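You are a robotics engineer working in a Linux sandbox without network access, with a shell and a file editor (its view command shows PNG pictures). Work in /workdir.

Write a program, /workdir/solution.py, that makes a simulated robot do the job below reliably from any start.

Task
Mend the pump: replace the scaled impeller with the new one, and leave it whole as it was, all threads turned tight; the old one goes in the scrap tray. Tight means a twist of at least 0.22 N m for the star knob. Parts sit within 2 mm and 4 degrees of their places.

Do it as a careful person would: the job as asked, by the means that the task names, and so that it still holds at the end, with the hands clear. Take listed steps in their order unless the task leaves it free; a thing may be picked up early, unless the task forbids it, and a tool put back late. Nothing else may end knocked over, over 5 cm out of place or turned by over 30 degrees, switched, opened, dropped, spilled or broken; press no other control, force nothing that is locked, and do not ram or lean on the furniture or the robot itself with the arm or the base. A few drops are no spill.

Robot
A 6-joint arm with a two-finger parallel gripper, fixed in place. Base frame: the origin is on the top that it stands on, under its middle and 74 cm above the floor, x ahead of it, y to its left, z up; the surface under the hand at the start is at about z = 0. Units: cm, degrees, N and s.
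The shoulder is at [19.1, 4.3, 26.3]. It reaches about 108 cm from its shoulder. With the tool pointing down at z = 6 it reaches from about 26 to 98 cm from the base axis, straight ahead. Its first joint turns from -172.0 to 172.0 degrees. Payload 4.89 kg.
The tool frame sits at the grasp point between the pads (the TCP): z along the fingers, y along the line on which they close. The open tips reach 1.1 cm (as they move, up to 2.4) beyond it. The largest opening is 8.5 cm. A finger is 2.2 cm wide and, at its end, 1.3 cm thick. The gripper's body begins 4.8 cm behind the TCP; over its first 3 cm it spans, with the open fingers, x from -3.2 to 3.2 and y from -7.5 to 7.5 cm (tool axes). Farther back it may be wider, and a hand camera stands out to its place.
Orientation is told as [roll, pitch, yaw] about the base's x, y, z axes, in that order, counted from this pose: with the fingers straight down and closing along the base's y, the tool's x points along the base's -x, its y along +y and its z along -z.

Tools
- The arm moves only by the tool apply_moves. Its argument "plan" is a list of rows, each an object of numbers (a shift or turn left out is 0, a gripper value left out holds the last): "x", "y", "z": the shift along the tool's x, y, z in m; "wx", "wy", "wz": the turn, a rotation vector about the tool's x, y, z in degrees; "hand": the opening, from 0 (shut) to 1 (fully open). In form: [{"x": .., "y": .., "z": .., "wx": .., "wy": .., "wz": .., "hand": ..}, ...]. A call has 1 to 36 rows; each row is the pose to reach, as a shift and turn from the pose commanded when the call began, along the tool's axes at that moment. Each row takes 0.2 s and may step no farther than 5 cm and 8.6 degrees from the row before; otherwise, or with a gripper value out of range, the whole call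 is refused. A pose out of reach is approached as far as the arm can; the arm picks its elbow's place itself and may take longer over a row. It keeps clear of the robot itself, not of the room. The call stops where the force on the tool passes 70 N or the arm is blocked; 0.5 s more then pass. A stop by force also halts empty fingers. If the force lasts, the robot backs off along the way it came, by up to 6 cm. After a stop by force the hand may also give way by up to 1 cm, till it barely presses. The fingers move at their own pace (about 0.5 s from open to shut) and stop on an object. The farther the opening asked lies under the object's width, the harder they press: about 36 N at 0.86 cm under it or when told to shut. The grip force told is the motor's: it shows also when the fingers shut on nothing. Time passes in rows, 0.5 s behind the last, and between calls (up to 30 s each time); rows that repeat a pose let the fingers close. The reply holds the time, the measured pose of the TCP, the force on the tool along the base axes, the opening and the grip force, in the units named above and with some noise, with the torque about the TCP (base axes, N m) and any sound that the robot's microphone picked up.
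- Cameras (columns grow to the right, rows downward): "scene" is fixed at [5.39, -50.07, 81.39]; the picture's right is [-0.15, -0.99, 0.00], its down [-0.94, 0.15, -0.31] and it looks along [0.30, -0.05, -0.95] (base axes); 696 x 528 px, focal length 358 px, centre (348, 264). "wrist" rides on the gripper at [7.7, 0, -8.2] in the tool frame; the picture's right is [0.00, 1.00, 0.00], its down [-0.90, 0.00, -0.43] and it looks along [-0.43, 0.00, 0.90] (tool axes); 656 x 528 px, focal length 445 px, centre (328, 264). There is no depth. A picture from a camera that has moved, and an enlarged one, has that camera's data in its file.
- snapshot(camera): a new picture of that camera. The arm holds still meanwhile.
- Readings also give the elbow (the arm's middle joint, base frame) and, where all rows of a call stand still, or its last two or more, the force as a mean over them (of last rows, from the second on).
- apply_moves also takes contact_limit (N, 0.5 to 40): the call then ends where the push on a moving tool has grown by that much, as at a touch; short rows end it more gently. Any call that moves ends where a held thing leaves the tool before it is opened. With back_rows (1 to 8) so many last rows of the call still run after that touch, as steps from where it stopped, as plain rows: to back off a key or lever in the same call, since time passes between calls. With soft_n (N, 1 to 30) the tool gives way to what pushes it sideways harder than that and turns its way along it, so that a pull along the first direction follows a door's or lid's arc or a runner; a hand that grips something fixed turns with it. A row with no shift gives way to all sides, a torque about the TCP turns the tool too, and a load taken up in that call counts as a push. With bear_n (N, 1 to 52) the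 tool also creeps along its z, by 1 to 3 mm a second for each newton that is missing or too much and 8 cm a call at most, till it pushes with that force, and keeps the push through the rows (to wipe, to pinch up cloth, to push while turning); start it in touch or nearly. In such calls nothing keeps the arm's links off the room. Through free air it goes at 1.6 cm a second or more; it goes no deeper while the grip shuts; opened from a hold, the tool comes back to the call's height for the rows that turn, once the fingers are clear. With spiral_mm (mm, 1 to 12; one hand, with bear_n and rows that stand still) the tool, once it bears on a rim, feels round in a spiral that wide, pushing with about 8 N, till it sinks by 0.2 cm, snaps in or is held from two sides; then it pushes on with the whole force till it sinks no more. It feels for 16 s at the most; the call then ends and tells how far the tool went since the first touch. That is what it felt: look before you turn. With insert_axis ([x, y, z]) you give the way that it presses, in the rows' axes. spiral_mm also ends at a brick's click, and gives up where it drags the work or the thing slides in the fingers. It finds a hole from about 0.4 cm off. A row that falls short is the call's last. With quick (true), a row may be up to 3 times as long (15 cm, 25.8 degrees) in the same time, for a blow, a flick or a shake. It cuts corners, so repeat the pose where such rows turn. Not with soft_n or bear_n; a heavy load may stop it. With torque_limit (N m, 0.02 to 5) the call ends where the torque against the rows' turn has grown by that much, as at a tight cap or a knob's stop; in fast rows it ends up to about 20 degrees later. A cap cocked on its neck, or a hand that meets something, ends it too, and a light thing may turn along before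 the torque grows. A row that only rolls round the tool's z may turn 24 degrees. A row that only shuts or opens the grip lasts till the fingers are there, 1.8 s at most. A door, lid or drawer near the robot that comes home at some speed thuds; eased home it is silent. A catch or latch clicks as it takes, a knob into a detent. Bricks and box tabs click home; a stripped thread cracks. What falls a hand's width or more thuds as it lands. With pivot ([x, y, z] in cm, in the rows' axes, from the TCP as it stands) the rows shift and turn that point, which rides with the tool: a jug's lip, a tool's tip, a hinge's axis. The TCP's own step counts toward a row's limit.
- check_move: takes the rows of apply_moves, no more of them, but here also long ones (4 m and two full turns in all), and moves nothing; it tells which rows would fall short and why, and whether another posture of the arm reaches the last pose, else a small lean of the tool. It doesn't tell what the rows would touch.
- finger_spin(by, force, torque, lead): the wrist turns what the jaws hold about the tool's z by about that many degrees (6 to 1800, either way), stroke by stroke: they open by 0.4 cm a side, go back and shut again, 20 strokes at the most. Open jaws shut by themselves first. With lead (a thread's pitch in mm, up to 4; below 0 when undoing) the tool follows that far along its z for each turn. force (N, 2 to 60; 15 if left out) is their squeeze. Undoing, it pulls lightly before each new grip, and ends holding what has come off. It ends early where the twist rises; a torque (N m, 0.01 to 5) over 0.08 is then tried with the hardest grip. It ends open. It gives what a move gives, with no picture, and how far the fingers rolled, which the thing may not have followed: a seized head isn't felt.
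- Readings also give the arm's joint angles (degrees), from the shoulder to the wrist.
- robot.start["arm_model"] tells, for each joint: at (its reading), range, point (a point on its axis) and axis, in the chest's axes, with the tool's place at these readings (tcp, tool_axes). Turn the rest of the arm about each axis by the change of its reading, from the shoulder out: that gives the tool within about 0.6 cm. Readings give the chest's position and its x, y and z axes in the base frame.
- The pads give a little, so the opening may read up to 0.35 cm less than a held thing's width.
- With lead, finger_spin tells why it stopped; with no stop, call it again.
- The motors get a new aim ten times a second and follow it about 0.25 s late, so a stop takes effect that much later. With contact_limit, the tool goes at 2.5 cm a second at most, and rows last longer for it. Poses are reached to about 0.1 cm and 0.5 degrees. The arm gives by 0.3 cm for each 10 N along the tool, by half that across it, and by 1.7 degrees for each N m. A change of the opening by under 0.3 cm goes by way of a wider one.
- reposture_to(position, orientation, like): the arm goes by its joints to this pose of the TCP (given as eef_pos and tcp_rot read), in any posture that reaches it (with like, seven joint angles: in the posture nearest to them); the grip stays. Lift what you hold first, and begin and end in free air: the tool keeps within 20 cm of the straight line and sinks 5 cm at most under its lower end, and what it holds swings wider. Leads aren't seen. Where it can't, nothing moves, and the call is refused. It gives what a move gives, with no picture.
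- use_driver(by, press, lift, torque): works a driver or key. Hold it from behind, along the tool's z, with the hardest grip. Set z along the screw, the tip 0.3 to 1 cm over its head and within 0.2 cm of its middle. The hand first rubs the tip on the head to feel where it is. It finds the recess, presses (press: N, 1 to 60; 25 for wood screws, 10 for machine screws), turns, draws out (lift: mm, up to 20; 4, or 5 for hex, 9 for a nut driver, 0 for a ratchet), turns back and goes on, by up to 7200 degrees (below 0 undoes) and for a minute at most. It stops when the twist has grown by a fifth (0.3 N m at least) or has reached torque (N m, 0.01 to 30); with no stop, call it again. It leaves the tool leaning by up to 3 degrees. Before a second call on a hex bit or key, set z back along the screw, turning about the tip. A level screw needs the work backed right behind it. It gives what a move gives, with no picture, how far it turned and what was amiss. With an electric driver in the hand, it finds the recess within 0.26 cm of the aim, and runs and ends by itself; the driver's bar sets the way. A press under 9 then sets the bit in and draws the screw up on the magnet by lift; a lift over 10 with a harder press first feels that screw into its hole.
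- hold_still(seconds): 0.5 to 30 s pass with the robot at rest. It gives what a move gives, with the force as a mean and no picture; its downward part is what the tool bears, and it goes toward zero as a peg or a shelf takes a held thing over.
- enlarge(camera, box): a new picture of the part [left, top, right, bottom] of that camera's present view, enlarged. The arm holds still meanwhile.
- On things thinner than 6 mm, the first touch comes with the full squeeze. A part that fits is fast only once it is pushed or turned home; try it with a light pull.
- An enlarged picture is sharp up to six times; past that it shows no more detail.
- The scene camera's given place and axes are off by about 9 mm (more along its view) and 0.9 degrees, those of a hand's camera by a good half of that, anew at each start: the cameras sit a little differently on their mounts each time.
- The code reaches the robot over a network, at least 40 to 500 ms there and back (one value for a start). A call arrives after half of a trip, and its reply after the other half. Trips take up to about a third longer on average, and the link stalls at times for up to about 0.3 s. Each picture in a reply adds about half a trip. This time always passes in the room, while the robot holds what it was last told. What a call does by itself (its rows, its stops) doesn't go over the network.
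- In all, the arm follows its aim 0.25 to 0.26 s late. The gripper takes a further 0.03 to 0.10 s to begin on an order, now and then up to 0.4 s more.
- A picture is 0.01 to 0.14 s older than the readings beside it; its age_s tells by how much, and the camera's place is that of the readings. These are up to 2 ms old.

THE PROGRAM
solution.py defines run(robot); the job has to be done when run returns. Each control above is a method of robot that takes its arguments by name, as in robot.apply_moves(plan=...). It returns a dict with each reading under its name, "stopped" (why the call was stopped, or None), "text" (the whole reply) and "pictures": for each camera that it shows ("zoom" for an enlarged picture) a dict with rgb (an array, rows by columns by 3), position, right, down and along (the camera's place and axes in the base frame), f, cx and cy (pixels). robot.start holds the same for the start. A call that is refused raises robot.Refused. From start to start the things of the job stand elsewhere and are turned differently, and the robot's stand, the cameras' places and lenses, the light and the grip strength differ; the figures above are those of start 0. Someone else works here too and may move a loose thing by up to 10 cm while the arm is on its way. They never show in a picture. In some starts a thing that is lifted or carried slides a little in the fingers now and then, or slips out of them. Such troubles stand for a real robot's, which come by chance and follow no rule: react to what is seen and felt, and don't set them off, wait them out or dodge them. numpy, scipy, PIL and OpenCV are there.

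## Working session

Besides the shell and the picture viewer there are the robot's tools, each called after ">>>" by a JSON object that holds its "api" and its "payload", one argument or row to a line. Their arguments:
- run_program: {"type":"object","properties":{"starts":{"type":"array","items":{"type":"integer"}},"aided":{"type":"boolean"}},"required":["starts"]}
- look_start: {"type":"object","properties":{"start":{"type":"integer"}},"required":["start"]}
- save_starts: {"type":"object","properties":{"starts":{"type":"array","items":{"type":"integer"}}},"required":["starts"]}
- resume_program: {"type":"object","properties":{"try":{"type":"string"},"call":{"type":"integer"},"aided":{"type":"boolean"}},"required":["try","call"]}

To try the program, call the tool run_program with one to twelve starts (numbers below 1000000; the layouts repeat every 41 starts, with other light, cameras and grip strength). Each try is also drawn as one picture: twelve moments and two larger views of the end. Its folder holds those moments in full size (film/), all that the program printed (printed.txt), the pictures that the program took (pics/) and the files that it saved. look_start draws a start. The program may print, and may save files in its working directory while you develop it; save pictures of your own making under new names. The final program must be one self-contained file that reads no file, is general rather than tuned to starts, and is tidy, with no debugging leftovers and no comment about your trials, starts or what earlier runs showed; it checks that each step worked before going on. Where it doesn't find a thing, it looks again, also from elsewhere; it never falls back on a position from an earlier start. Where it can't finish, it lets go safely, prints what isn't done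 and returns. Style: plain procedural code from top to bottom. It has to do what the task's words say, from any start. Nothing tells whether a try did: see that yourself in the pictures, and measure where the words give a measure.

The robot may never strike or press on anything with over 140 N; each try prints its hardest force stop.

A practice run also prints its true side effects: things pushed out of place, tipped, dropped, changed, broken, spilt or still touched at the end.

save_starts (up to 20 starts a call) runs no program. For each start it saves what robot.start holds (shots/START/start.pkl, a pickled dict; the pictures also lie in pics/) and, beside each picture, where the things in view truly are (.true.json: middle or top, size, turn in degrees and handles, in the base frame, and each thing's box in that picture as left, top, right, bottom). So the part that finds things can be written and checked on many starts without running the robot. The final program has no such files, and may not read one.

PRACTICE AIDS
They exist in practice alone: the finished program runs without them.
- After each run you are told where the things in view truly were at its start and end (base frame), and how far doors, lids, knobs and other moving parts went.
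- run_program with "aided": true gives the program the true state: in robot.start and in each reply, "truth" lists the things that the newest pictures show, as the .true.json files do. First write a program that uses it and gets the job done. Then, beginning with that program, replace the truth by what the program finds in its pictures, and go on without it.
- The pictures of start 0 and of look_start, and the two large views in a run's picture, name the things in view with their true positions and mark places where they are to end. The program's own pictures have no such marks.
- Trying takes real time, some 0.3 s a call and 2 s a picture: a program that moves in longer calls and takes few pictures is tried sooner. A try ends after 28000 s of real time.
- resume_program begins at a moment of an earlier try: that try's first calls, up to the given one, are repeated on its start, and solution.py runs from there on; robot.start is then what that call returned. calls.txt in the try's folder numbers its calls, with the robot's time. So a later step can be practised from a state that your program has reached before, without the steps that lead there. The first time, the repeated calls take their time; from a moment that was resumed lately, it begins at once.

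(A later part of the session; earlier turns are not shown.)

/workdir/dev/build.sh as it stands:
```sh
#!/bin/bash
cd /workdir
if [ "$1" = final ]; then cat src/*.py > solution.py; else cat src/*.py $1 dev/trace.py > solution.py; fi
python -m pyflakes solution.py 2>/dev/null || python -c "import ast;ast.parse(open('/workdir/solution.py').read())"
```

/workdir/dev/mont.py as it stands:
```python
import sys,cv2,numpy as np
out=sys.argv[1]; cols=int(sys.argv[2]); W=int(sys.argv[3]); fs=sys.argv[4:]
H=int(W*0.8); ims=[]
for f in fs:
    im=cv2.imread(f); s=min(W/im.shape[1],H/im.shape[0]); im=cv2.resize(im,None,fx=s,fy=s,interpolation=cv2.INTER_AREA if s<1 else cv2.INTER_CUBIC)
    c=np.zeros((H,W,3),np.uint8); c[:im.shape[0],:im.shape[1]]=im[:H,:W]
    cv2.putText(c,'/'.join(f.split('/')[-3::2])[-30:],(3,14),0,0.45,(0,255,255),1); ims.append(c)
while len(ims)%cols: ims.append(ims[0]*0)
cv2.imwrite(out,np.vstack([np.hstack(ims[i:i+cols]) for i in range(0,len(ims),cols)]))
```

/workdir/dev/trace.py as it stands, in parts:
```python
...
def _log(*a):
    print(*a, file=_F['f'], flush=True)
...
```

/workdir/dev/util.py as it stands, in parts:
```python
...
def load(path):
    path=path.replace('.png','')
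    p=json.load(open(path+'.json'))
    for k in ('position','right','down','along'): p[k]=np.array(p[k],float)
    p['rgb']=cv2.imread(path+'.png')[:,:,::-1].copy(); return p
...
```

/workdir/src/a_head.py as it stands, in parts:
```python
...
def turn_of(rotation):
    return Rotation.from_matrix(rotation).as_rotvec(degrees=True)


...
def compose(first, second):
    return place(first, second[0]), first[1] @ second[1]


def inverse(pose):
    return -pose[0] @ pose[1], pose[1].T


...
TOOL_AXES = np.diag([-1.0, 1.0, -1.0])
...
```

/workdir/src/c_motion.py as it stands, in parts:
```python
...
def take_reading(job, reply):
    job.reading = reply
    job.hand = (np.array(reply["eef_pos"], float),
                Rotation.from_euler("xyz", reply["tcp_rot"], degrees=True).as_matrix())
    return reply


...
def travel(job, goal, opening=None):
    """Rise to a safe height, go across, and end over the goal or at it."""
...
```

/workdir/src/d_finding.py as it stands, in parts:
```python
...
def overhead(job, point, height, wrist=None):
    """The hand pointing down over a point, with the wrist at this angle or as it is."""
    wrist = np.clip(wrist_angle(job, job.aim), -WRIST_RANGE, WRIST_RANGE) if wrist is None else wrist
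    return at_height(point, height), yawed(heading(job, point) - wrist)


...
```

>>> {"api": "run_program", "payload": {
  "starts": [0,7,31,27],
  "aided": true
}}

```text
start 0: the program ran to its end; ended at 594 s after 139 calls; force stops 0; side effects: pump cover is still touched; picture: runs/012_start0/film.png
truly, at the start (base frame, cm): new impeller middle [15.7, -74.1, 3.5], turned 5.0 degrees; pump cover middle [30.5, -65.0, 13.1], turned 90.0 degrees; star knob middle [30.5, -71.6, 13.4], turned 90.0 degrees; star knob middle [30.5, -58.4, 13.4], turned 90.0 degrees; scaled impeller middle [30.5, -65.0, 9.4], turned 90.0 degrees; pump scrap top [30.6, -47.4, 0.4], turned 173.0 degrees; scrap tray middle [30.6, -47.4, 1.8], turned 173.0 degrees
truly, at the end (base frame, cm): new impeller middle [30.5, -65.0, 9.4], turned -87.0 degrees; pump cover middle [12.4, -37.0, 2.5], turned 60.0 degrees; star knob middle [12.5, -61.9, 1.4], turned 180.0 degrees; star knob middle [13.5, -51.0, 1.4], turned -165.0 degrees; scaled impeller middle [30.7, -47.5, 3.9], turned 90.0 degrees; pump scrap top [30.6, -47.4, 0.4], turned 173.0 degrees; scrap tray middle [30.6, -47.4, 1.8], turned 173.0 degrees; leaflet middle [-9.4, -57.4, 13.3], turned 89.0 degrees
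_up
    check_grip(job)
    ~~~~~~~~~~^^^^^
  File "solution.py", line 1025, in g
    r = f(*a, **k)
  File "solution.py", line 761, in check_grip
    raise RuntimeError(f"the {shape['name']} does not sit in the fingers as it should")
RuntimeError: the cover does not sit in the fingers as it should

start 7: the program ran to its end; ended at 24 s after 7 calls; force stops 0; side effects: none; picture: runs/012_start7/film.png
truly, at the start (base frame, cm): new impeller middle [26.5, -77.9, 3.5], turned 17.0 degrees; pump cover middle [30.3, -65.0, 13.1], turned 90.0 degrees; star knob middle [30.3, -71.6, 13.4], turned 90.0 degrees; star knob middle [30.3, -58.4, 13.4], turned 90.0 degrees; scaled impeller middle [30.3, -65.0, 9.4], turned 90.0 degrees; pump scrap top [25.4, -44.3, 0.4], turned 95.0 degrees
truly, at the end (base frame, cm): new impeller middle [26.5, -77.9, 3.5], turned 17.0 degrees; pump cover middle [30.3, -65.0, 13.1], turned 90.0 degrees; star knob middle [30.3, -71.6, 13.4], turned 90.0 degrees; star knob middle [30.3, -58.4, 13.4], turned 90.0 degrees; scaled impeller middle [30.3, -65.0, 9.4], turned 90.0 degrees; pump scrap top [25.4, -44.3, 0.4], turned 95.0 degrees
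n any(send(job, poses[first:first + 20], **options) for first in range(0, len(poses), 20))
               ~~~~^^^^^^^^^^^^^^^^^^^^^^^^^^^^^^^^^^^^^^^^^
  File "solution.py", line 436, in send
    raise RuntimeError("a place is out of the arm's reach")
RuntimeError: a place is out of the arm's reach

start 31: the program ran to its end; ended at 498 s after 79 calls; force stops 0; side effects: pump cover is still touched; picture: runs/012_start31/film.png
truly, at the start (base frame, cm): new impeller middle [76.3, 13.1, 3.5], turned -48.0 degrees; pump cover middle [55.0, 30.5, 13.1], turned 180.0 degrees; star knob middle [61.6, 30.5, 13.3], turned 180.0 degrees; star knob middle [48.4, 30.5, 13.3], turned 180.0 degrees; pump scrap top [37.1, 34.4, 0.4], turned -168.0 degrees; scrap tray middle [37.1, 34.4, 1.8], turned -168.0 degrees; leaflet middle [43.3, 3.0, 13.3], turned 177.0 degrees
truly, at the end (base frame, cm): new impeller middle [76.3, 13.1, 3.5], turned -48.0 degrees; pump cover middle [19.5, 36.5, 33.8], turned -156.0 degrees; star knob middle [83.0, 24.6, 1.4], turned -45.0 degrees; star knob middle [73.0, 30.6, 1.4], turned -165.0 degrees; scaled impeller middle [55.0, 30.5, 9.4], turned 180.0 degrees; pump scrap top [37.1, 34.4, 0.4], turned -168.0 degrees; scrap tray middle [37.1, 34.4, 1.8], turned -168.0 degrees
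n any(send(job, poses[first:first + 20], **options) for first in range(0, len(poses), 20))
               ~~~~^^^^^^^^^^^^^^^^^^^^^^^^^^^^^^^^^^^^^^^^^
  File "solution.py", line 436, in send
    raise RuntimeError("a place is out of the arm's reach")
RuntimeError: a place is out of the arm's reach

start 27: the program ran to its end; ended at 20 s after 8 calls; force stops 0; side effects: none; picture: runs/012_start27/film.png
truly, at the start (base frame, cm): new impeller middle [23.3, -83.0, 3.5], turned 93.0 degrees; pump cover middle [30.5, -65.0, 13.1], turned 90.0 degrees; star knob middle [30.5, -71.6, 13.4], turned 90.0 degrees; star knob middle [30.5, -58.4, 13.4], turned 90.0 degrees; scaled impeller middle [30.5, -65.0, 9.4], turned 90.0 degrees; pump scrap top [26.2, -45.7, 0.4], turned 127.0 degrees; leaflet middle [-6.7, -77.4, 13.3], turned 93.0 degrees
truly, at the end (base frame, cm): new impeller middle [23.3, -83.0, 3.5], turned 93.0 degrees; pump cover middle [30.5, -65.0, 13.1], turned 90.0 degrees; star knob middle [30.5, -71.6, 13.4], turned 90.0 degrees; star knob middle [30.5, -58.4, 13.4], turned 90.0 degrees; scaled impeller middle [30.5, -65.0, 9.4], turned 90.0 degrees; pump scrap top [26.2, -45.7, 0.4], turned 127.0 degrees
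n any(send(job, poses[first:first + 20], **options) for first in range(0, len(poses), 20))
               ~~~~^^^^^^^^^^^^^^^^^^^^^^^^^^^^^^^^^^^^^^^^^
  File "solution.py", line 436, in send
    raise RuntimeError("a place is out of the arm's reach")
RuntimeError: a place is out of the arm's reach
```

```bash
cd /workdir; cat > dev/L <<'E'
#!/bin/bash
# L run [from-pattern] [n] [width]: condensed log
f=/workdir/runs/$1/log.txt
grep -v "^ *File\|^    [a-z~^]\|snaps\|<search_upright\|<marks" $f | sed -e 's/^ *//; s/contact_limit/cl/; s/stopped in row/STOP/; s/the force on the tool changed by as much.*/touch/; s/, / /g; s/ apply / /' | awk -v p="$2" 'p==""||f||$0~p{f=1;print}' | head -${3:-60} | cut -c1-${4:-170}
E
chmod +x dev/L; dev/L 012_start7 "" 9 400; dev/L 012_start27 "" 9 400 | tail -5; dev/L 012_start31 lift_cover 40 300 | tail -12;  dev/L 012_start0 lift_cover 200 | grep -v "^#[0-9]* [0-9]* t"
```

```text
#1 13  t4 [14.21 -39.85 49.99] [0.2 0.1 34.7] F [0.0 -0.1 -0.5] Tz 0.0 w 8.52 j7 86.2 
TRUE new impeller [26.5 -77.9] y17.0 t0 z0.0 ; pump cover [30.3 -65.0] y90.0 t0 z10.6 ; star knob [30.3 -71.6] y90.0 t0 z12.0 ; star knob [30.3 -58.4] y90.0 t0 z12.0 ; scaled impeller [30.3 -65.0] y90.0 t0 z5.9
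#2 repos 0 {'position': [-4.44563520854156 32.105751284054726 58.59593127096949] 'orientation': [-7.946921813664062e-15 0.0 -0.0015661879560613444] 'like': [84.63 -20.0 0.0 85.0 65.0 90.0 84.63]} t12 [-4.49 32.13 58.58] [-0.2 0.2 0.0] F [0.6 0.8 0.1] Tz -0.02 w 8.52 j7 84.5 
>survey
#4 enlar scene
<judge_pump (28.75 -63.72 10.60 y102.0 t0.0,0.0) -> [0.54 (28.75 -64.02 10.60 y102.0 t0.0,0.0)] 
#5 enlar scene
<judge_pump (9.15 -63.02 10.60 y114.0 t0.0,0.0) -> [0.33 (8.25 -63.02 10.60 y120.0 t0.0,0.0)] 
#6 enlar scene
>survey
#5 enlar scene
<judge_pump (30.27 -64.37 10.60 y90.0 t0.0,0.0) -> [0.91 (30.57 -64.67 10.60 y90.0 t0.0,0.0)] 
#6 enlar scene
<judge_pump (-0.53 -66.47 10.60 y90.0 t0.0,0.0) -> [0.40 (-0.83 -66.77 10.60 y108.0 t0.0,0.0)] 
TRUE pump cover [25.8 37.9] y-160.0 t0 z31.3
#79 7  t498 [19.44 36.59 35.96] [0.1 -0.1 114.0] F [0.2 -0.7 -1.3] Tz 0.02 w 4.4 j7 -64.3 out of reach approached as far as the arm can: row 3 (row 3: the arm would meet the robot's body; short by 0.
TRUE pump cover [19.5 36.5] y-156.0 t0 z31.3
!park RuntimeError("a place is out of the arm's reach")
!lift_cover RuntimeError("a place is out of the arm's reach")
Traceback (most recent call last):
_run(_Proxy(robot))
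~~~~~~~~~~~~~~^^^^^^^^^^^^
~~~~~~^^^^^^^^^^^^^^^^^^^^^^^^^^^^^^^^^^^^^^^^^^^^^^^^^^^^^^
~~~~^^^^^^^^^^^^^^^^^^^^^^^^^^^^^^^^^^^^^^^^^
RuntimeError: a place is out of the arm's reach

>lift_cover cover
#67 15  t476 [30.37 -65.04 19.62] [0.3 -0.2 -0.1] F [0.3 -0.5 -0.4] Tz -0.01 w 6.93 j7 -80.6 
#68 1 {'cl': 5} t477 [30.37 -65.04 19.75] [0.3 -0.3 0.0] F [-0.5 0.8 0.3] Tz -0.03 w 6.93 j7 -80.7 
<refit cover -> 0.02 pose=(30.44 -64.94 10.61 y90.0 t0.0,0.0)
#70 10 {'cl': 5} t480 [30.39 -64.98 15.28] [-0.2 -0.2 0.0] F [-1.4 -0.3 0.1] Tz 0.01 w 6.93 j7 -80.6 
<refit cover -> 0.02 pose=(30.43 -64.95 10.62 y90.1 t0.0,0.0)
#72 1  t482 [30.39 -64.97 15.28] [-0.1 0.3 0.0] F [0.1 0.3 0.4] Tz 0.03 w 6.93 j7 -80.4 
<reach_round cover -> True 
#73 1  t483 [30.4 -65.01 15.31] [-0.2 0.2 0.0] F [0.3 -0.5 0.2] Tz 0.02 w 4.39 j7 -80.4 
#74 7 {'cl': 15} t485 [30.41 -64.9 18.3] [0.0 0.2 0.0] F [-0.4 0.5 -1.6] Tz 0.01 w 4.39 j7 -80.4 
TRUE pump cover [30.5 -64.9] y90.0 t0 z13.6
<check_grip -> 0.69 grasp=(0.04 0.00 -4.67 y90.1 t-0.2,-0.3) part=(30.43 -64.90 13.63 y90.1 t0.0,-0.3)
>park
<parking_place cover [] -> [12.45 -36.95 0.0] 
#76 20  t491 [17.22 -38.62 36.05] [0.1 -0.2 -20.4] F [0.6 0.0 -1.0] Tz -0.03 w 4.39 j7 -73.0 
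TRUE pump cover [17.3 -38.7] y70.0 t0 z31.3
<is_bare [12.45 -36.95 0.0] 10.80 -> True 
#78 6  t494 [12.3 -36.86 22.12] [-0.3 0.1 -30.2] F [-0.3 0.3 -1.2] Tz 0.01 w 4.39 j7 -71.0 
TRUE pump cover [12.4 -36.9] y60.0 t0 z17.4
#79 20 {'cl': 4.0} t498 [12.49 -36.92 12.4] [-0.3 0.1 -30.2] F [-0.1 -1.1 -0.2] Tz -0.01 w 4.39 j7 -70.7 
TRUE pump cover [12.5 -37.0] y60.0 t0 z7.7
#80 12 {'cl': 4.0} t501 [12.46 -36.98 6.61] [-0.4 0.1 -30.2] F [-0.1 0.0 -1.4] Tz 0.0 w 4.39 j7 -70.7 
TRUE pump cover [12.5 -37.0] y60.0 t0 z1.9
<check_grip -> 0.74 grasp=(0.05 0.00 -4.68 y90.0 t-0.2,-0.3) part=(12.48 -37.03 1.93 y59.8 t-0.0,0.2)
#82 6 {'cl': 4.0} t503 [12.39 -36.96 4.64] [-0.4 0.1 -30.2] F [0.2 -2.0 -1.4] Tz 0.01 w 4.39 j7 -70.8 STOP 6: touch
TRUE pump cover [12.4 -37.0] y60.0 t0 z0.0
<lower (12.45 -36.95 0.00 y60.0 t-0.0,0.0) -> -0.04 
>let_go
#83 1  t504 [12.39 -36.96 4.61] [-0.3 0.1 -30.2] F [-0.2 -0.2 0.5] Tz 0.01 w 6.03 j7 -70.8 
#84 2  t505 [12.49 -37.09 9.23] [-0.4 0.1 -30.2] F [-0.9 -0.1 -1.2] Tz 0.0 w 6.03 j7 -70.6 
<let_go -> None 
<park -> None 
<lift_cover -> None 
>scrap scaled impeller
#85 18  t510 [30.69 -64.83 19.38] [0.0 0.2 -89.6] F [0.6 0.2 0.7] Tz 0.01 w 4.05 j7 9.3 
#86 13 {'cl': 5} t513 [30.47 -64.82 13.17] [0.0 0.3 -89.6] F [-0.4 -0.3 -0.8] Tz -0.02 w 4.05 j7 9.2 
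#87 1  t514 [30.47 -64.92 13.21] [0.0 0.2 -89.6] F [-0.4 0.0 0.9] Tz -0.01 w 4.05 j7 9.1 
<settle (30.45 -64.95 13.30 y-89.9 t0.0,-0.1) -> None hand=(30.47 -64.92 13.21 y-89.6 t0.0,-0.2)
#88 1  t515 [30.47 -64.91 13.22] [0.0 0.2 -89.6] F [0.7 -0.3 0.6] Tz 0.02 w 2.08 j7 9.1 
#89 16 {'cl': 15} t519 [30.55 -64.92 20.74] [0.0 0.3 -89.6] F [-0.2 0.5 -1.9] Tz 0.04 w 2.08 j7 9.2 
TRUE scaled impeller [30.5 -65.0] y90.0 t0 z13.4
<check_grip -> 0.87 grasp=(-0.10 -0.01 -7.22 y179.6 t0.6,-0.0) part=(30.54 -64.78 13.52 y90.0 t-0.0,-0.9)
#91 12  t522 [31.05 -52.15 35.84] [-0.1 0.3 -86.5] F [-0.2 0.7 -2.2] Tz 0.04 w 2.08 j7 8.8 
TRUE scaled impeller [31.0 -52.2] y93.0 t0 z28.5
TRUE scaled impeller [31.1 -52.2] y93.0 t0 z28.5
<spot scrap tray 14 -> True pose=(30.63 -47.36 -0.00 y173.0 t0.0,0.0)
#93 5  t524 [30.7 -47.41 24.97] [-0.3 -0.7 -89.5] F [0.6 -0.2 -1.1] Tz 0.03 w 2.08 j7 12.7 
TRUE scaled impeller [30.7 -47.6] y90.0 t1 z17.3
#94 20 {'cl': 4.0} t529 [30.65 -47.37 15.18] [-0.3 -0.7 -89.5] F [-0.4 -0.5 -0.5] Tz 0.0 w 2.08 j7 12.6 
TRUE scaled impeller [30.6 -47.5] y90.0 t1 z7.5
#95 11 {'cl': 4.0} t532 [30.71 -47.4 9.64] [0.2 -0.7 -89.5] F [0.3 0.5 -0.7] Tz -0.02 w 2.08 j7 12.5 
TRUE scaled impeller [30.7 -47.5] y90.0 t1 z2.0
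<check_grip -> 0.87 grasp=(-0.05 0.01 -7.50 y179.6 t0.2,-0.2) part=(30.75 -47.44 2.14 y90.1 t-0.4,0.5)
#97 6 {'cl': 4.0} t534 [30.7 -47.38 8.0] [-0.1 -0.2 -89.5] F [0.3 -0.2 -0.9] Tz 0.02 w 2.08 j7 12.6 STOP 6: touch
TRUE scaled impeller [30.7 -47.5] y90.0 t0 z0.4
<lower (30.63 -47.36 0.40 y90.0 t-0.0,-0.0) -> 0.10 
>let_go
#98 1  t535 [30.7 -47.38 8.0] [-0.1 -0.2 -89.5] F [-0.9 -0.4 0.6] Tz 0.0 w 3.64 j7 12.6 
#99 2  t536 [30.74 -47.45 12.46] [-0.1 -0.2 -89.5] F [0.2 -0.7 0.8] Tz 0.02 w 3.64 j7 12.6 
<let_go -> None 
<scrap -> None 
>fit_impeller new impeller
>pick_up new impeller
#100 20  t541 [16.27 -73.24 19.84] [0.1 0.0 -2.9] F [0.3 -0.9 0.2] Tz -0.01 w 4.77 j7 -89.6 
#101 2  t542 [15.54 -73.98 19.63] [0.2 0.1 -0.2] F [-0.7 -0.5 0.3] Tz 0.01 w 4.77 j7 -92.7 
<spot new impeller 14 -> True pose=(15.64 -74.07 0.00 y-0.0 t0.0,-0.0)
#103 1  t543 [15.58 -74.1 19.62] [0.2 0.1 -0.2] F [-0.1 -0.6 -0.4] Tz -0.01 w 4.77 j7 -92.7 
#104 16 {'cl': 5} t547 [15.59 -74.03 11.82] [-0.2 0.2 -0.2] F [1.0 0.4 1.1] Tz -0.01 w 4.77 j7 -92.7 
<refit new impeller -> 0.03 pose=(15.61 -74.08 0.01 y-0.0 t0.0,-0.0)
#106 9 {'cl': 5} t550 [15.61 -74.09 7.35] [-0.2 0.2 -0.2] F [0.1 0.4 0.0] Tz 0.01 w 4.77 j7 -92.7 
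<refit new impeller -> 0.03 pose=(15.62 -74.05 0.02 y-0.0 t0.0,-0.0)
#108 1  t551 [15.61 -74.1 7.38] [-0.3 -0.3 0.3] F [0.1 0.1 0.1] Tz 0.01 w 4.77 j7 -93.3 
<reach_round new impeller -> True 
#109 1  t552 [15.55 -74.08 7.4] [-0.3 0.0 0.3] F [-0.5 -0.1 0.0] Tz -0.02 w 2.13 j7 -93.2 
TRUE new impeller [15.6 -74.1] y4.0 t0 z0.0
#110 4 {'cl': 15} t554 [15.6 -74.06 8.88] [-0.3 0.0 0.3] F [0.7 0.1 -1.4] Tz 0.0 w 2.13 j7 -93.2 
TRUE new impeller [15.6 -74.1] y4.0 t0 z1.5
<check_grip -> 0.96 grasp=(-0.03 0.05 -7.31 y-0.3 t-0.1,-0.6) part=(15.57 -74.05 1.57 y0.0 t-0.1,-0.3)
<pick_up -> None 
>insert (30.45 -64.95 5.90 y-90.3 t0.0,-0.0) 5.60
#112 20  t559 [27.38 -67.47 24.92] [-0.1 0.4 -68.8] F [-0.9 0.2 -1.5] Tz 0.01 w 2.13 j7 -14.4 
TRUE new impeller [27.4 -67.5] y-65.0 t1 z17.5
#113 6  t561 [30.48 -65.09 25.03] [-0.6 0.2 -89.9] F [0.9 0.3 -0.7] Tz -0.01 w 2.13 j7 9.6 
TRUE new impeller [30.5 -65.1] y-86.0 t0 z17.6
TRUE new impeller [30.4 -65.1] y-86.0 t0 z17.7
<check_grip -> 0.88 grasp=(-0.05 0.06 -7.36 y-0.3 t0.4,-0.7) part=(30.47 -65.02 17.67 y-90.2 t-0.1,-0.6)
#115 11 {'cl': 4.0} t564 [30.35 -64.86 19.95] [-0.6 -0.3 -89.8] F [0.0 -0.3 -2.2] Tz -0.01 w 2.13 j7 9.5 
TRUE new impeller [30.3 -65.0] y-86.0 t0 z12.5
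TRUE new impeller [30.3 -65.0] y-86.0 t0 z12.6
<check_grip -> 0.93 grasp=(-0.13 0.06 -7.32 y-0.3 t0.8,-0.8) part=(30.33 -64.77 12.63 y-90.1 t-0.2,-0.5)
#117 2 {'cl': 4.0} t565 [30.43 -65.02 19.26] [-0.7 -0.8 -89.8] F [0.7 0.6 -1.4] Tz -0.03 w 2.13 j7 9.6 
TRUE new impeller [30.4 -65.1] y-86.0 t1 z11.8
<check_grip -> 0.95 grasp=(-0.12 0.06 -7.32 y-0.3 t0.8,-0.8) part=(30.40 -65.00 11.94 y-90.1 t-0.1,0.0)
#119 1  t566 [30.53 -65.03 19.1] [-0.7 -0.8 -90.3] F [0.9 0.2 -1.0] Tz 0.01 w 2.13 j7 10.1 
TRUE new impeller [30.5 -65.1] y-86.0 t1 z11.7
#120 1  t567 [30.43 -64.9 19.22] [-0.7 -0.8 -90.2] F [0.1 -0.8 -1.9] Tz 0.0 w 2.13 j7 10.0 
TRUE new impeller [30.4 -65.0] y-86.0 t1 z11.8
#121 1  t568 [30.52 -65.01 19.04] [-0.7 -0.8 -90.2] F [1.0 -0.4 -0.7] Tz -0.03 w 2.13 j7 10.0 
TRUE new impeller [30.5 -65.1] y-86.0 t1 z11.6
#122 1  t569 [30.53 -65.02 19.12] [-0.7 -0.8 -90.2] F [-0.2 -0.5 -0.5] Tz 0.03 w 2.13 j7 10.0 
#123 1  t570 [30.43 -65.01 19.18] [-0.7 -0.8 -90.2] F [0.3 -0.4 -1.5] Tz 0.01 w 2.13 j7 9.9 
TRUE new impeller [30.4 -65.1] y-86.0 t1 z11.7
#124 1  t571 [30.42 -64.9 19.14] [-0.7 -0.8 -90.2] F [0.1 0.2 -1.0] Tz 0.02 w 2.13 j7 10.0 
TRUE new impeller [30.4 -65.0] y-86.0 t1 z11.7
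<settle (30.49 -64.97 19.12 y-90.0 t0.8,0.8) -> None hand=(30.42 -64.90 19.14 y-90.2 t0.7,0.8)
#125 14 {'cl': 4.0} t574 [30.55 -64.91 13.29] [-0.7 -0.7 -90.2] F [0.5 -1.0 -0.2] Tz 0.0 w 2.13 j7 10.0 STOP 14: touch
TRUE new impeller [30.5 -65.0] y-87.0 t0 z5.9
<insert -> 0.07 
>let_go
#126 1  t575 [30.64 -64.95 13.28] [-0.7 -0.7 -90.2] F [0.2 0.4 -0.8] Tz 0.03 w 3.76 j7 10.1 
#127 2  t576 [30.57 -64.87 17.89] [-0.7 -0.8 -90.2] F [-0.2 0.4 0.4] Tz 0.02 w 3.76 j7 10.1 
<let_go -> None 
<fit_impeller -> None 
>fit_cover cover
>pick_up cover
#128 14  t580 [12.33 -37.07 19.72] [-0.2 0.1 -29.9] F [-0.6 -1.0 -0.3] Tz -0.01 w 6.96 j7 -71.2 
<spot cover 14 -> True pose=(12.41 -36.93 0.00 y59.9 t0.0,0.0)
#130 1  t581 [12.37 -36.97 19.72] [-0.1 0.1 -30.0] F [0.0 0.1 -0.4] Tz 0.0 w 6.96 j7 -71.1 
#131 20 {'cl': 5} t586 [12.49 -36.9 10.02] [-0.1 0.1 -30.0] F [0.6 -0.1 0.1] Tz -0.03 w 6.96 j7 -70.9 
#132 2 {'cl': 5} t587 [12.45 -36.97 9.06] [-0.1 0.1 -30.0] F [-0.3 0.3 0.1] Tz 0.01 w 6.96 j7 -70.9 
<refit cover -> 0.02 pose=(12.41 -36.91 0.00 y59.8 t0.0,0.0)
#134 9 {'cl': 5} t590 [12.45 -36.96 4.71] [0.1 -0.1 -30.3] F [-0.9 0.4 0.3] Tz 0.04 w 6.96 j7 -70.8 
<refit cover -> 0.03 pose=(12.38 -36.90 -0.00 y59.9 t0.0,0.0)
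#136 1  t591 [12.45 -36.95 4.69] [0.1 -0.1 -30.3] F [0.9 -0.2 -0.3] Tz 0.0 w 6.96 j7 -70.8 
<reach_round cover -> True 
#137 1  t593 [12.4 -36.95 4.71] [0.2 -0.2 -30.3] F [-0.8 -0.8 -0.1] Tz 0.0 w 4.42 j7 -70.9 
TRUE pump cover [12.5 -37.0] y60.0 t0 z0.0
#138 4 {'cl': 15} t594 [12.3 -36.96 6.13] [0.1 -0.2 -30.3] F [0.4 0.0 -0.4] Tz 0.0 w 4.42 j7 -71.1 
!check_grip RuntimeError('the cover does not sit in the fingers as it should')
!pick_up RuntimeError('the cover does not sit in the fingers as it should')
!fit_cover RuntimeError('the cover does not sit in the fingers as it should')
Traceback (most recent call last):
_run(_Proxy(robot))
RuntimeError: the cover does not sit in the fingers as it should
```

```bash
cd /workdir; grep -h "out of reach" runs/012_start*/log.txt | cut -c1-400; tail -n 3 runs/012_start31/calls.txt | cut -c1-400;  tail -n 2 runs/012_start7/calls.txt | cut -c1-400; f=$(ls runs/012_start0/pics/*wrist.png | tail -1); ls runs/012_start31/film; python dev/mont.py dev/a.png 3 640 $f $(ls runs/012_start31/film/*.png | tail -1) $(ls runs/012_start7/film/*.png | tail -1)
```

```text
    #8 apply 20  t20 [2.78, 35.85, 57.33] [0.0, 0.2, 4.5] F [0.5, 0.3, 1.1] Tz 0.01 w 8.47 j7 68.7 out of reach, approached as far as the arm can: row 13 (row 13: the arm would meet the robot's body; short by 
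      #79 apply 7  t498 [19.44, 36.59, 35.96] [0.1, -0.1, 114.0] F [0.2, -0.7, -1.3] Tz 0.02 w 4.4 j7 -64.3 out of reach, approached as far as the arm can: row 3 (row 3: the arm would meet the robot's body; short by 0.
    #7 apply 20  t24 [2.38, 35.58, 57.3] [0.3, 0.0, 4.3] F [-0.3, 0.3, -1.1] Tz 0.02 w 8.52 j7 69.4 out of reach, approached as far as the arm can: row 13 (row 13: the arm would meet the robot's body; short by 
77 490.8 s snapshot
78 496.7 s apply_moves
79 497.9 s apply_moves
6 19.1 s enlarge
7 23.7 s apply_moves
00_0s.png
01_6s.png
02_12s.png
03_30s.png
04_37s.png
05_131s.png
06_205s.png
07_251s.png
08_267s.png
09_410s.png
10_456s.png
11_498s.png
```

View /workdir/dev/a.png

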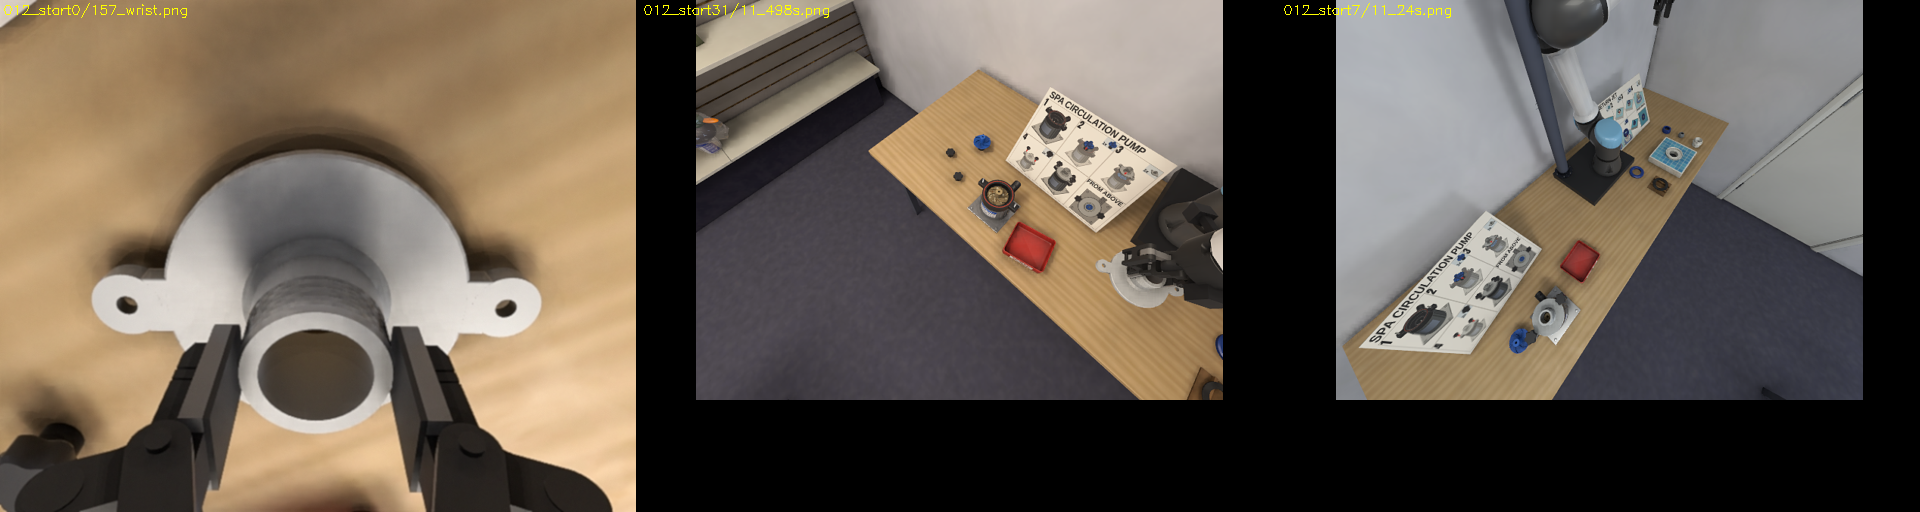

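```bash
cd /workdir; python - <<'E'
import json,pickle,numpy as np
for s in range(0,40):
    st=pickle.load(open(f'shots/{s}/start.pkl','rb'))
    print(s,np.round(st['pictures']['scene']['position']).astype(int).tolist(),np.round(st['elbow']).astype(int).tolist(),end=' | ')
print(st.keys()); print(st['text'])
E
python dev/mont.py dev/a.png 4 480 shots/{31,30,9,12,23,33,29,13}/pics/000_scene.png
```

```text
0 [5, -50, 81] [7, 0, 69] | 1 [39, -50, 66] [4, -12, 67] | 2 [6, -65, 82] [12, 0, 68] | 3 [6, -50, 66] [10, -6, 68] | 4 [6, -50, 81] [0, 10, 67] | 5 [6, -65, 82] [0, 10, 68] | 6 [6, -50, 66] [5, 3, 69] | 7 [40, -50, 81] [2, -42, 30] | 8 [22, -65, 81] [12, -1, 68] | 9 [40, 64, 66] [6, 1, 69] | 10 [40, 64, 66] [1, -3, 69] | 11 [40, -50, 65] [4, -12, 67] | 12 [40, 64, 82] [-2, -2, 68] | 13 [6, 64, 66] [10, 1, 68] | 14 [40, 64, 82] [1, 1, 69] | 15 [6, 64, 82] [4, 0, 69] | 16 [6, -65, 82] [1, 7, 68] | 17 [40, 64, 66] [2, -2, 69] | 18 [22, -64, 82] [1, 9, 68] | 19 [22, -64, 81] [0, 7, 68] | 20 [6, -65, 82] [12, 0, 68] | 21 [39, -65, 81] [6, -2, 69] | 22 [22, 64, 82] [11, -1, 69] | 23 [40, 50, 81] [10, 5, 68] | 24 [23, 49, 66] [-4, 2, 68] | 25 [5, 64, 66] [-8, 1, 67] | 26 [40, 64, 82] [9, 0, 69] | 27 [5, -50, 65] [3, -42, 24] | 28 [6, -50, 82] [7, 0, 69] | 29 [6, -50, 66] [5, 10, 68] | 30 [40, 64, 82] [7, 2, 69] | 31 [40, 65, 81] [2, -2, 69] | 32 [6, -65, 66] [7, 8, 68] | 33 [41, 64, 82] [6, 4, 69] | 34 [5, -65, 81] [9, -6, 69] | 35 [22, 49, 66] [14, 5, 68] | 36 [40, 64, 66] [4, 0, 69] | 37 [6, 64, 66] [-6, 6, 66] | 38 [5, -65, 81] [4, 5, 68] | 39 [6, 50, 66] [12, 1, 68] | dict_keys(['stopped', 'text', 'clock', 'eef_pos', 'tcp_rot', 'force', 'torque', 'grip_width', 'gripper_force', 'joint angles', 'elbow', 'chest position', 'chest axes', 'pictures', 'arm_model'])
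clock: 0.0
eef_pos: [60.28, 15.0, 41.31]
tcp_rot: [-0.1, 0.0, -0.1]
force: [0.3, 0.1, 0.1]
torque: [0.0, -0.02, -0.02]
grip_width: 8.52
gripper_force: 0.0
joint angles: [1.7, 7.6, 0.0, 86.6, 94.2, 90.0, 1.8]
elbow: [11.67, 0.63, 68.21]
chest position: [0.0, -0.0, 26.3]
chest axes: [[1.0, -0.0002, 0.0], [0.0002, 1.0, 0.0], [0.0, 0.0, 1.0]]
```

View /workdir/dev/a.png

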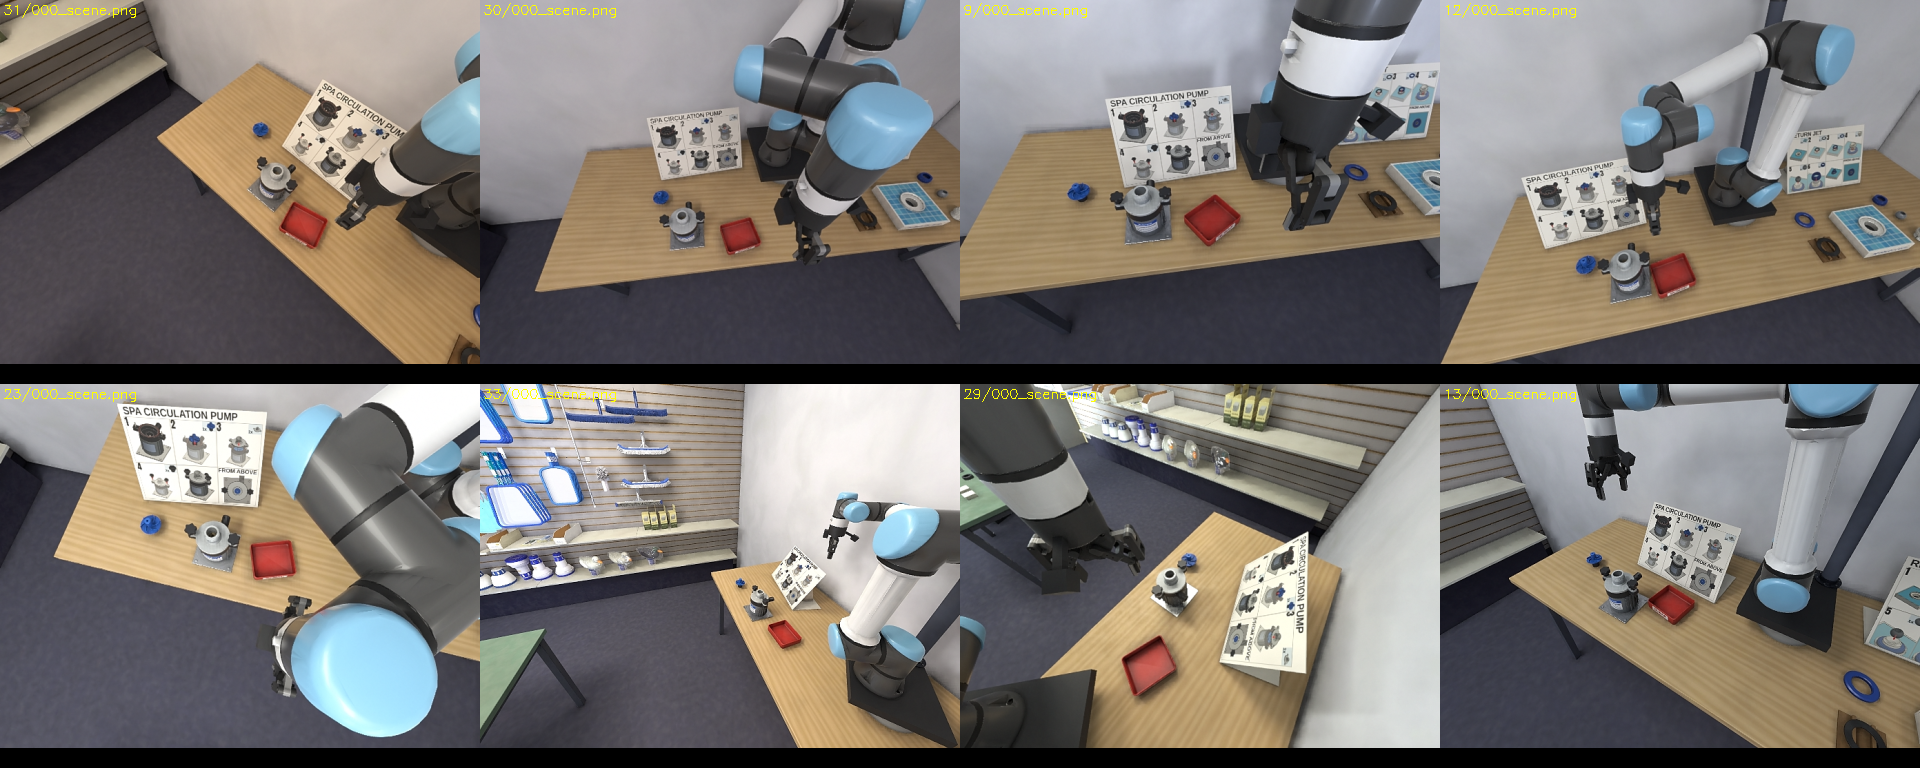

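```bash
cd /workdir; cat > dev/x2.py <<'E'

def run(robot):
    import re
    job = SimpleNamespace(robot=robot, mount=np.zeros(6), held=None)
    take_reading(job, robot.start)
    job.aim = job.hand
    job.base = np.array(robot.start["chest position"][:2]) + robot.start["arm_model"]["point"][0][:2]
    travel(job, overhead(job, np.array([66, 0, 0.]), 40, 0))
    P = lambda r, b: np.r_[job.base + r * np.array([np.cos(np.radians(b)), np.sin(np.radians(b))]), 0]
    first = True
    for z, out in ((4, 0), (20, 0), (28, 0), (38, 0), (50, 0), (4, 1), (28, 1), (42, 1)):
        res = []
        for b in ((-110, -80, -40, 0, 20, 35, 50, 60, 70, 80, 90, 100, 115) if not out else (-60, 30)):
            poses = [overhead(job, P(60, b * k / 4), 40, 0) for k in range(1, 5)]
            radii = list(range(54, 14, -2)) if not out else list(range(70, 104, 2))
            poses += [overhead(job, P(60, b), z, 0)] + [overhead(job, P(r, b), z, 0) for r in radii]
            rows = []
            for pose in poses:
                shift, rotation = compose(inverse(job.aim), pose)
                rows.append(dict(zip(("x", "y", "z", "wx", "wy", "wz"), np.r_[TOOL_AXES @ shift / 100, TOOL_AXES @ turn_of(rotation)].tolist())))
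            r = robot._r.check_move(plan=rows)
            if first: _log(r); first = False
            m = re.search(r'rows? (\d+)[^:]*: ([^;,]*)', r['text'])
            res.append((b, (radii[int(m[1]) - 6] if int(m[1]) > 5 else 'early', m[2][-12:]) if m else None))
        _log('Z', z, res)
E
dev/build.sh dev/x2.py
```

```text
(no output)
```

>>> {"api": "run_program", "payload": {
  "starts": [31,7],
  "aided": true
}}

```text
start 31: the program ran to its end; ended at 17 s after 73 calls; force stops 0; side effects: none; picture: runs/013_start31/film.png
truly, at the start (base frame, cm): new impeller middle [76.3, 13.1, 3.5], turned -48.0 degrees; pump cover middle [55.0, 30.5, 13.1], turned 180.0 degrees; star knob middle [61.6, 30.5, 13.3], turned 180.0 degrees; star knob middle [48.4, 30.5, 13.3], turned 180.0 degrees; pump scrap top [37.1, 34.4, 0.4], turned -168.0 degrees; scrap tray middle [37.1, 34.4, 1.8], turned -168.0 degrees; leaflet middle [43.3, 3.0, 13.3], turned 177.0 degrees
truly, at the end (base frame, cm): new impeller middle [76.3, 13.1, 3.5], turned -48.0 degrees; pump cover middle [55.0, 30.5, 13.1], turned 180.0 degrees; star knob middle [61.6, 30.5, 13.3], turned 180.0 degrees; star knob middle [48.4, 30.5, 13.3], turned 180.0 degrees; pump scrap top [37.1, 34.4, 0.4], turned -168.0 degrees; leaflet middle [43.3, 3.0, 13.3], turned 177.0 degrees

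start 7: the program ran to its end; ended at 9 s after 2 calls; force stops 0; side effects: none; picture: runs/013_start7/film.png
truly, at the start (base frame, cm): new impeller middle [26.5, -77.9, 3.5], turned 17.0 degrees; pump cover middle [30.3, -65.0, 13.1], turned 90.0 degrees; star knob middle [30.3, -71.6, 13.4], turned 90.0 degrees; star knob middle [30.3, -58.4, 13.4], turned 90.0 degrees; scaled impeller middle [30.3, -65.0, 9.4], turned 90.0 degrees; pump scrap top [25.4, -44.3, 0.4], turned 95.0 degrees
truly, at the end (base frame, cm): new impeller middle [26.5, -77.9, 3.5], turned 17.0 degrees; pump cover middle [30.3, -65.0, 13.1], turned 90.0 degrees; star knob middle [30.3, -71.6, 13.4], turned 90.0 degrees; star knob middle [30.3, -58.4, 13.4], turned 90.0 degrees; scaled impeller middle [30.3, -65.0, 9.4], turned 90.0 degrees; pump scrap top [25.4, -44.3, 0.4], turned 95.0 degrees
n any(send(job, poses[first:first + 20], **options) for first in range(0, len(poses), 20))
               ~~~~^^^^^^^^^^^^^^^^^^^^^^^^^^^^^^^^^^^^^^^^^
  File "solution.py", line 436, in send
    raise RuntimeError("a place is out of the arm's reach")
RuntimeError: a place is out of the arm's reach
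```

```bash
cd /workdir; grep -v TRUE runs/013_start31/log.txt | tr -d "'," | cut -c1-700
```

```text
  #1 apply 20  t5 [64.62 4.81 39.93] [0.2 0.2 -11.3] F [-0.2 0.2 -0.3] Tz 0.0 w 8.52 j7 2.8 
  #2 apply 4  t6 [66.03 0.04 39.99] [0.0 -0.1 -12.9] F [0.0 0.4 0.0] Tz 0.0 w 8.52 j7 0.0 
{stopped: None text: "would fall short: row 4 5 6 7 8 9 10 11 12 13 14 15 16 17 18 19 20 21 22 23 24 25 (row 4: the arm would meet the robots body; short by 9.4 cm and 10.0 degrees; no clear posture reaches the last pose from here)" would fall short: "row 4 5 6 7 8 9 10 11 12 13 14 15 16 17 18 19 20 21 22 23 24 25 (row 4: the arm would meet the robots body; short by 9.4 cm and 10.0 degrees; no clear posture reaches the last pose from here)" truth: [{name: new impeller centre: [76.3 13.1 3.5] size: [7.0 7.0 7.0] yaw: -48.0 tilt: 0 foot_top_z: [0.0 7.0]} {name: pump cover centre: [55.0 30.5 13.1] size: [15.6 10.6 5.0] yaw: 180.0 tilt: 0 foot_top_z: [10.6 15.6]} {name: star knob centre: [61.6 3
Z 4 [(-110 (early "robots body")) (-80 (28 "robots body")) (-40 (28 "robots body")) (0 (28 "robots body")) (20 (28 "robots body")) (35 (28 "robots body")) (50 (28 "robots body")) (60 (28 "robots body")) (70 (28 "robots body")) (80 (28 "robots body")) (90 (28 "robots body")) (100 (28 "robots body")) (115 (28 "robots body"))]
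Z 20 [(-110 (early "robots body")) (-80 (20 "robots body")) (-40 (20 "robots body")) (0 (20 "robots body")) (20 (20 "robots body")) (35 (20 "robots body")) (50 (20 "robots body")) (60 (20 "robots body")) (70 (30 "robots body")) (80 (32 "robots body")) (90 (32 "robots body")) (100 (30 "robots body")) (115 (20 "robots body"))]
Z 28 [(-110 (early "robots body")) (-80 (16 "robots body")) (-40 (16 "robots body")) (0 None) (20 None) (35 None) (50 None) (60 (34 "robots body")) (70 (36 "robots body")) (80 (36 "robots body")) (90 (36 "robots body")) (100 (34 "robots body")) (115 (18 "robots body"))]
Z 38 [(-110 (early "robots body")) (-80 None) (-40 None) (0 None) (20 None) (35 None) (50 None) (60 (36 "robots body")) (70 (38 "robots body")) (80 (38 "robots body")) (90 (38 "robots body")) (100 (36 "robots body")) (115 (18 "robots body"))]
Z 50 [(-110 (early "robots body")) (-80 None) (-40 None) (0 None) (20 None) (35 None) (50 None) (60 (36 "robots body")) (70 (38 "robots body")) (80 (38 "robots body")) (90 (38 "robots body")) (100 (34 "robots body")) (115 (18 "robots body"))]
Z 4 [(-60 (94 he shoulder))) (30 (94 he shoulder)))]
Z 28 [(-60 (90 he shoulder))) (30 (90 he shoulder)))]
Z 42 [(-60 (84 he shoulder))) (30 (84 he shoulder)))]
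```

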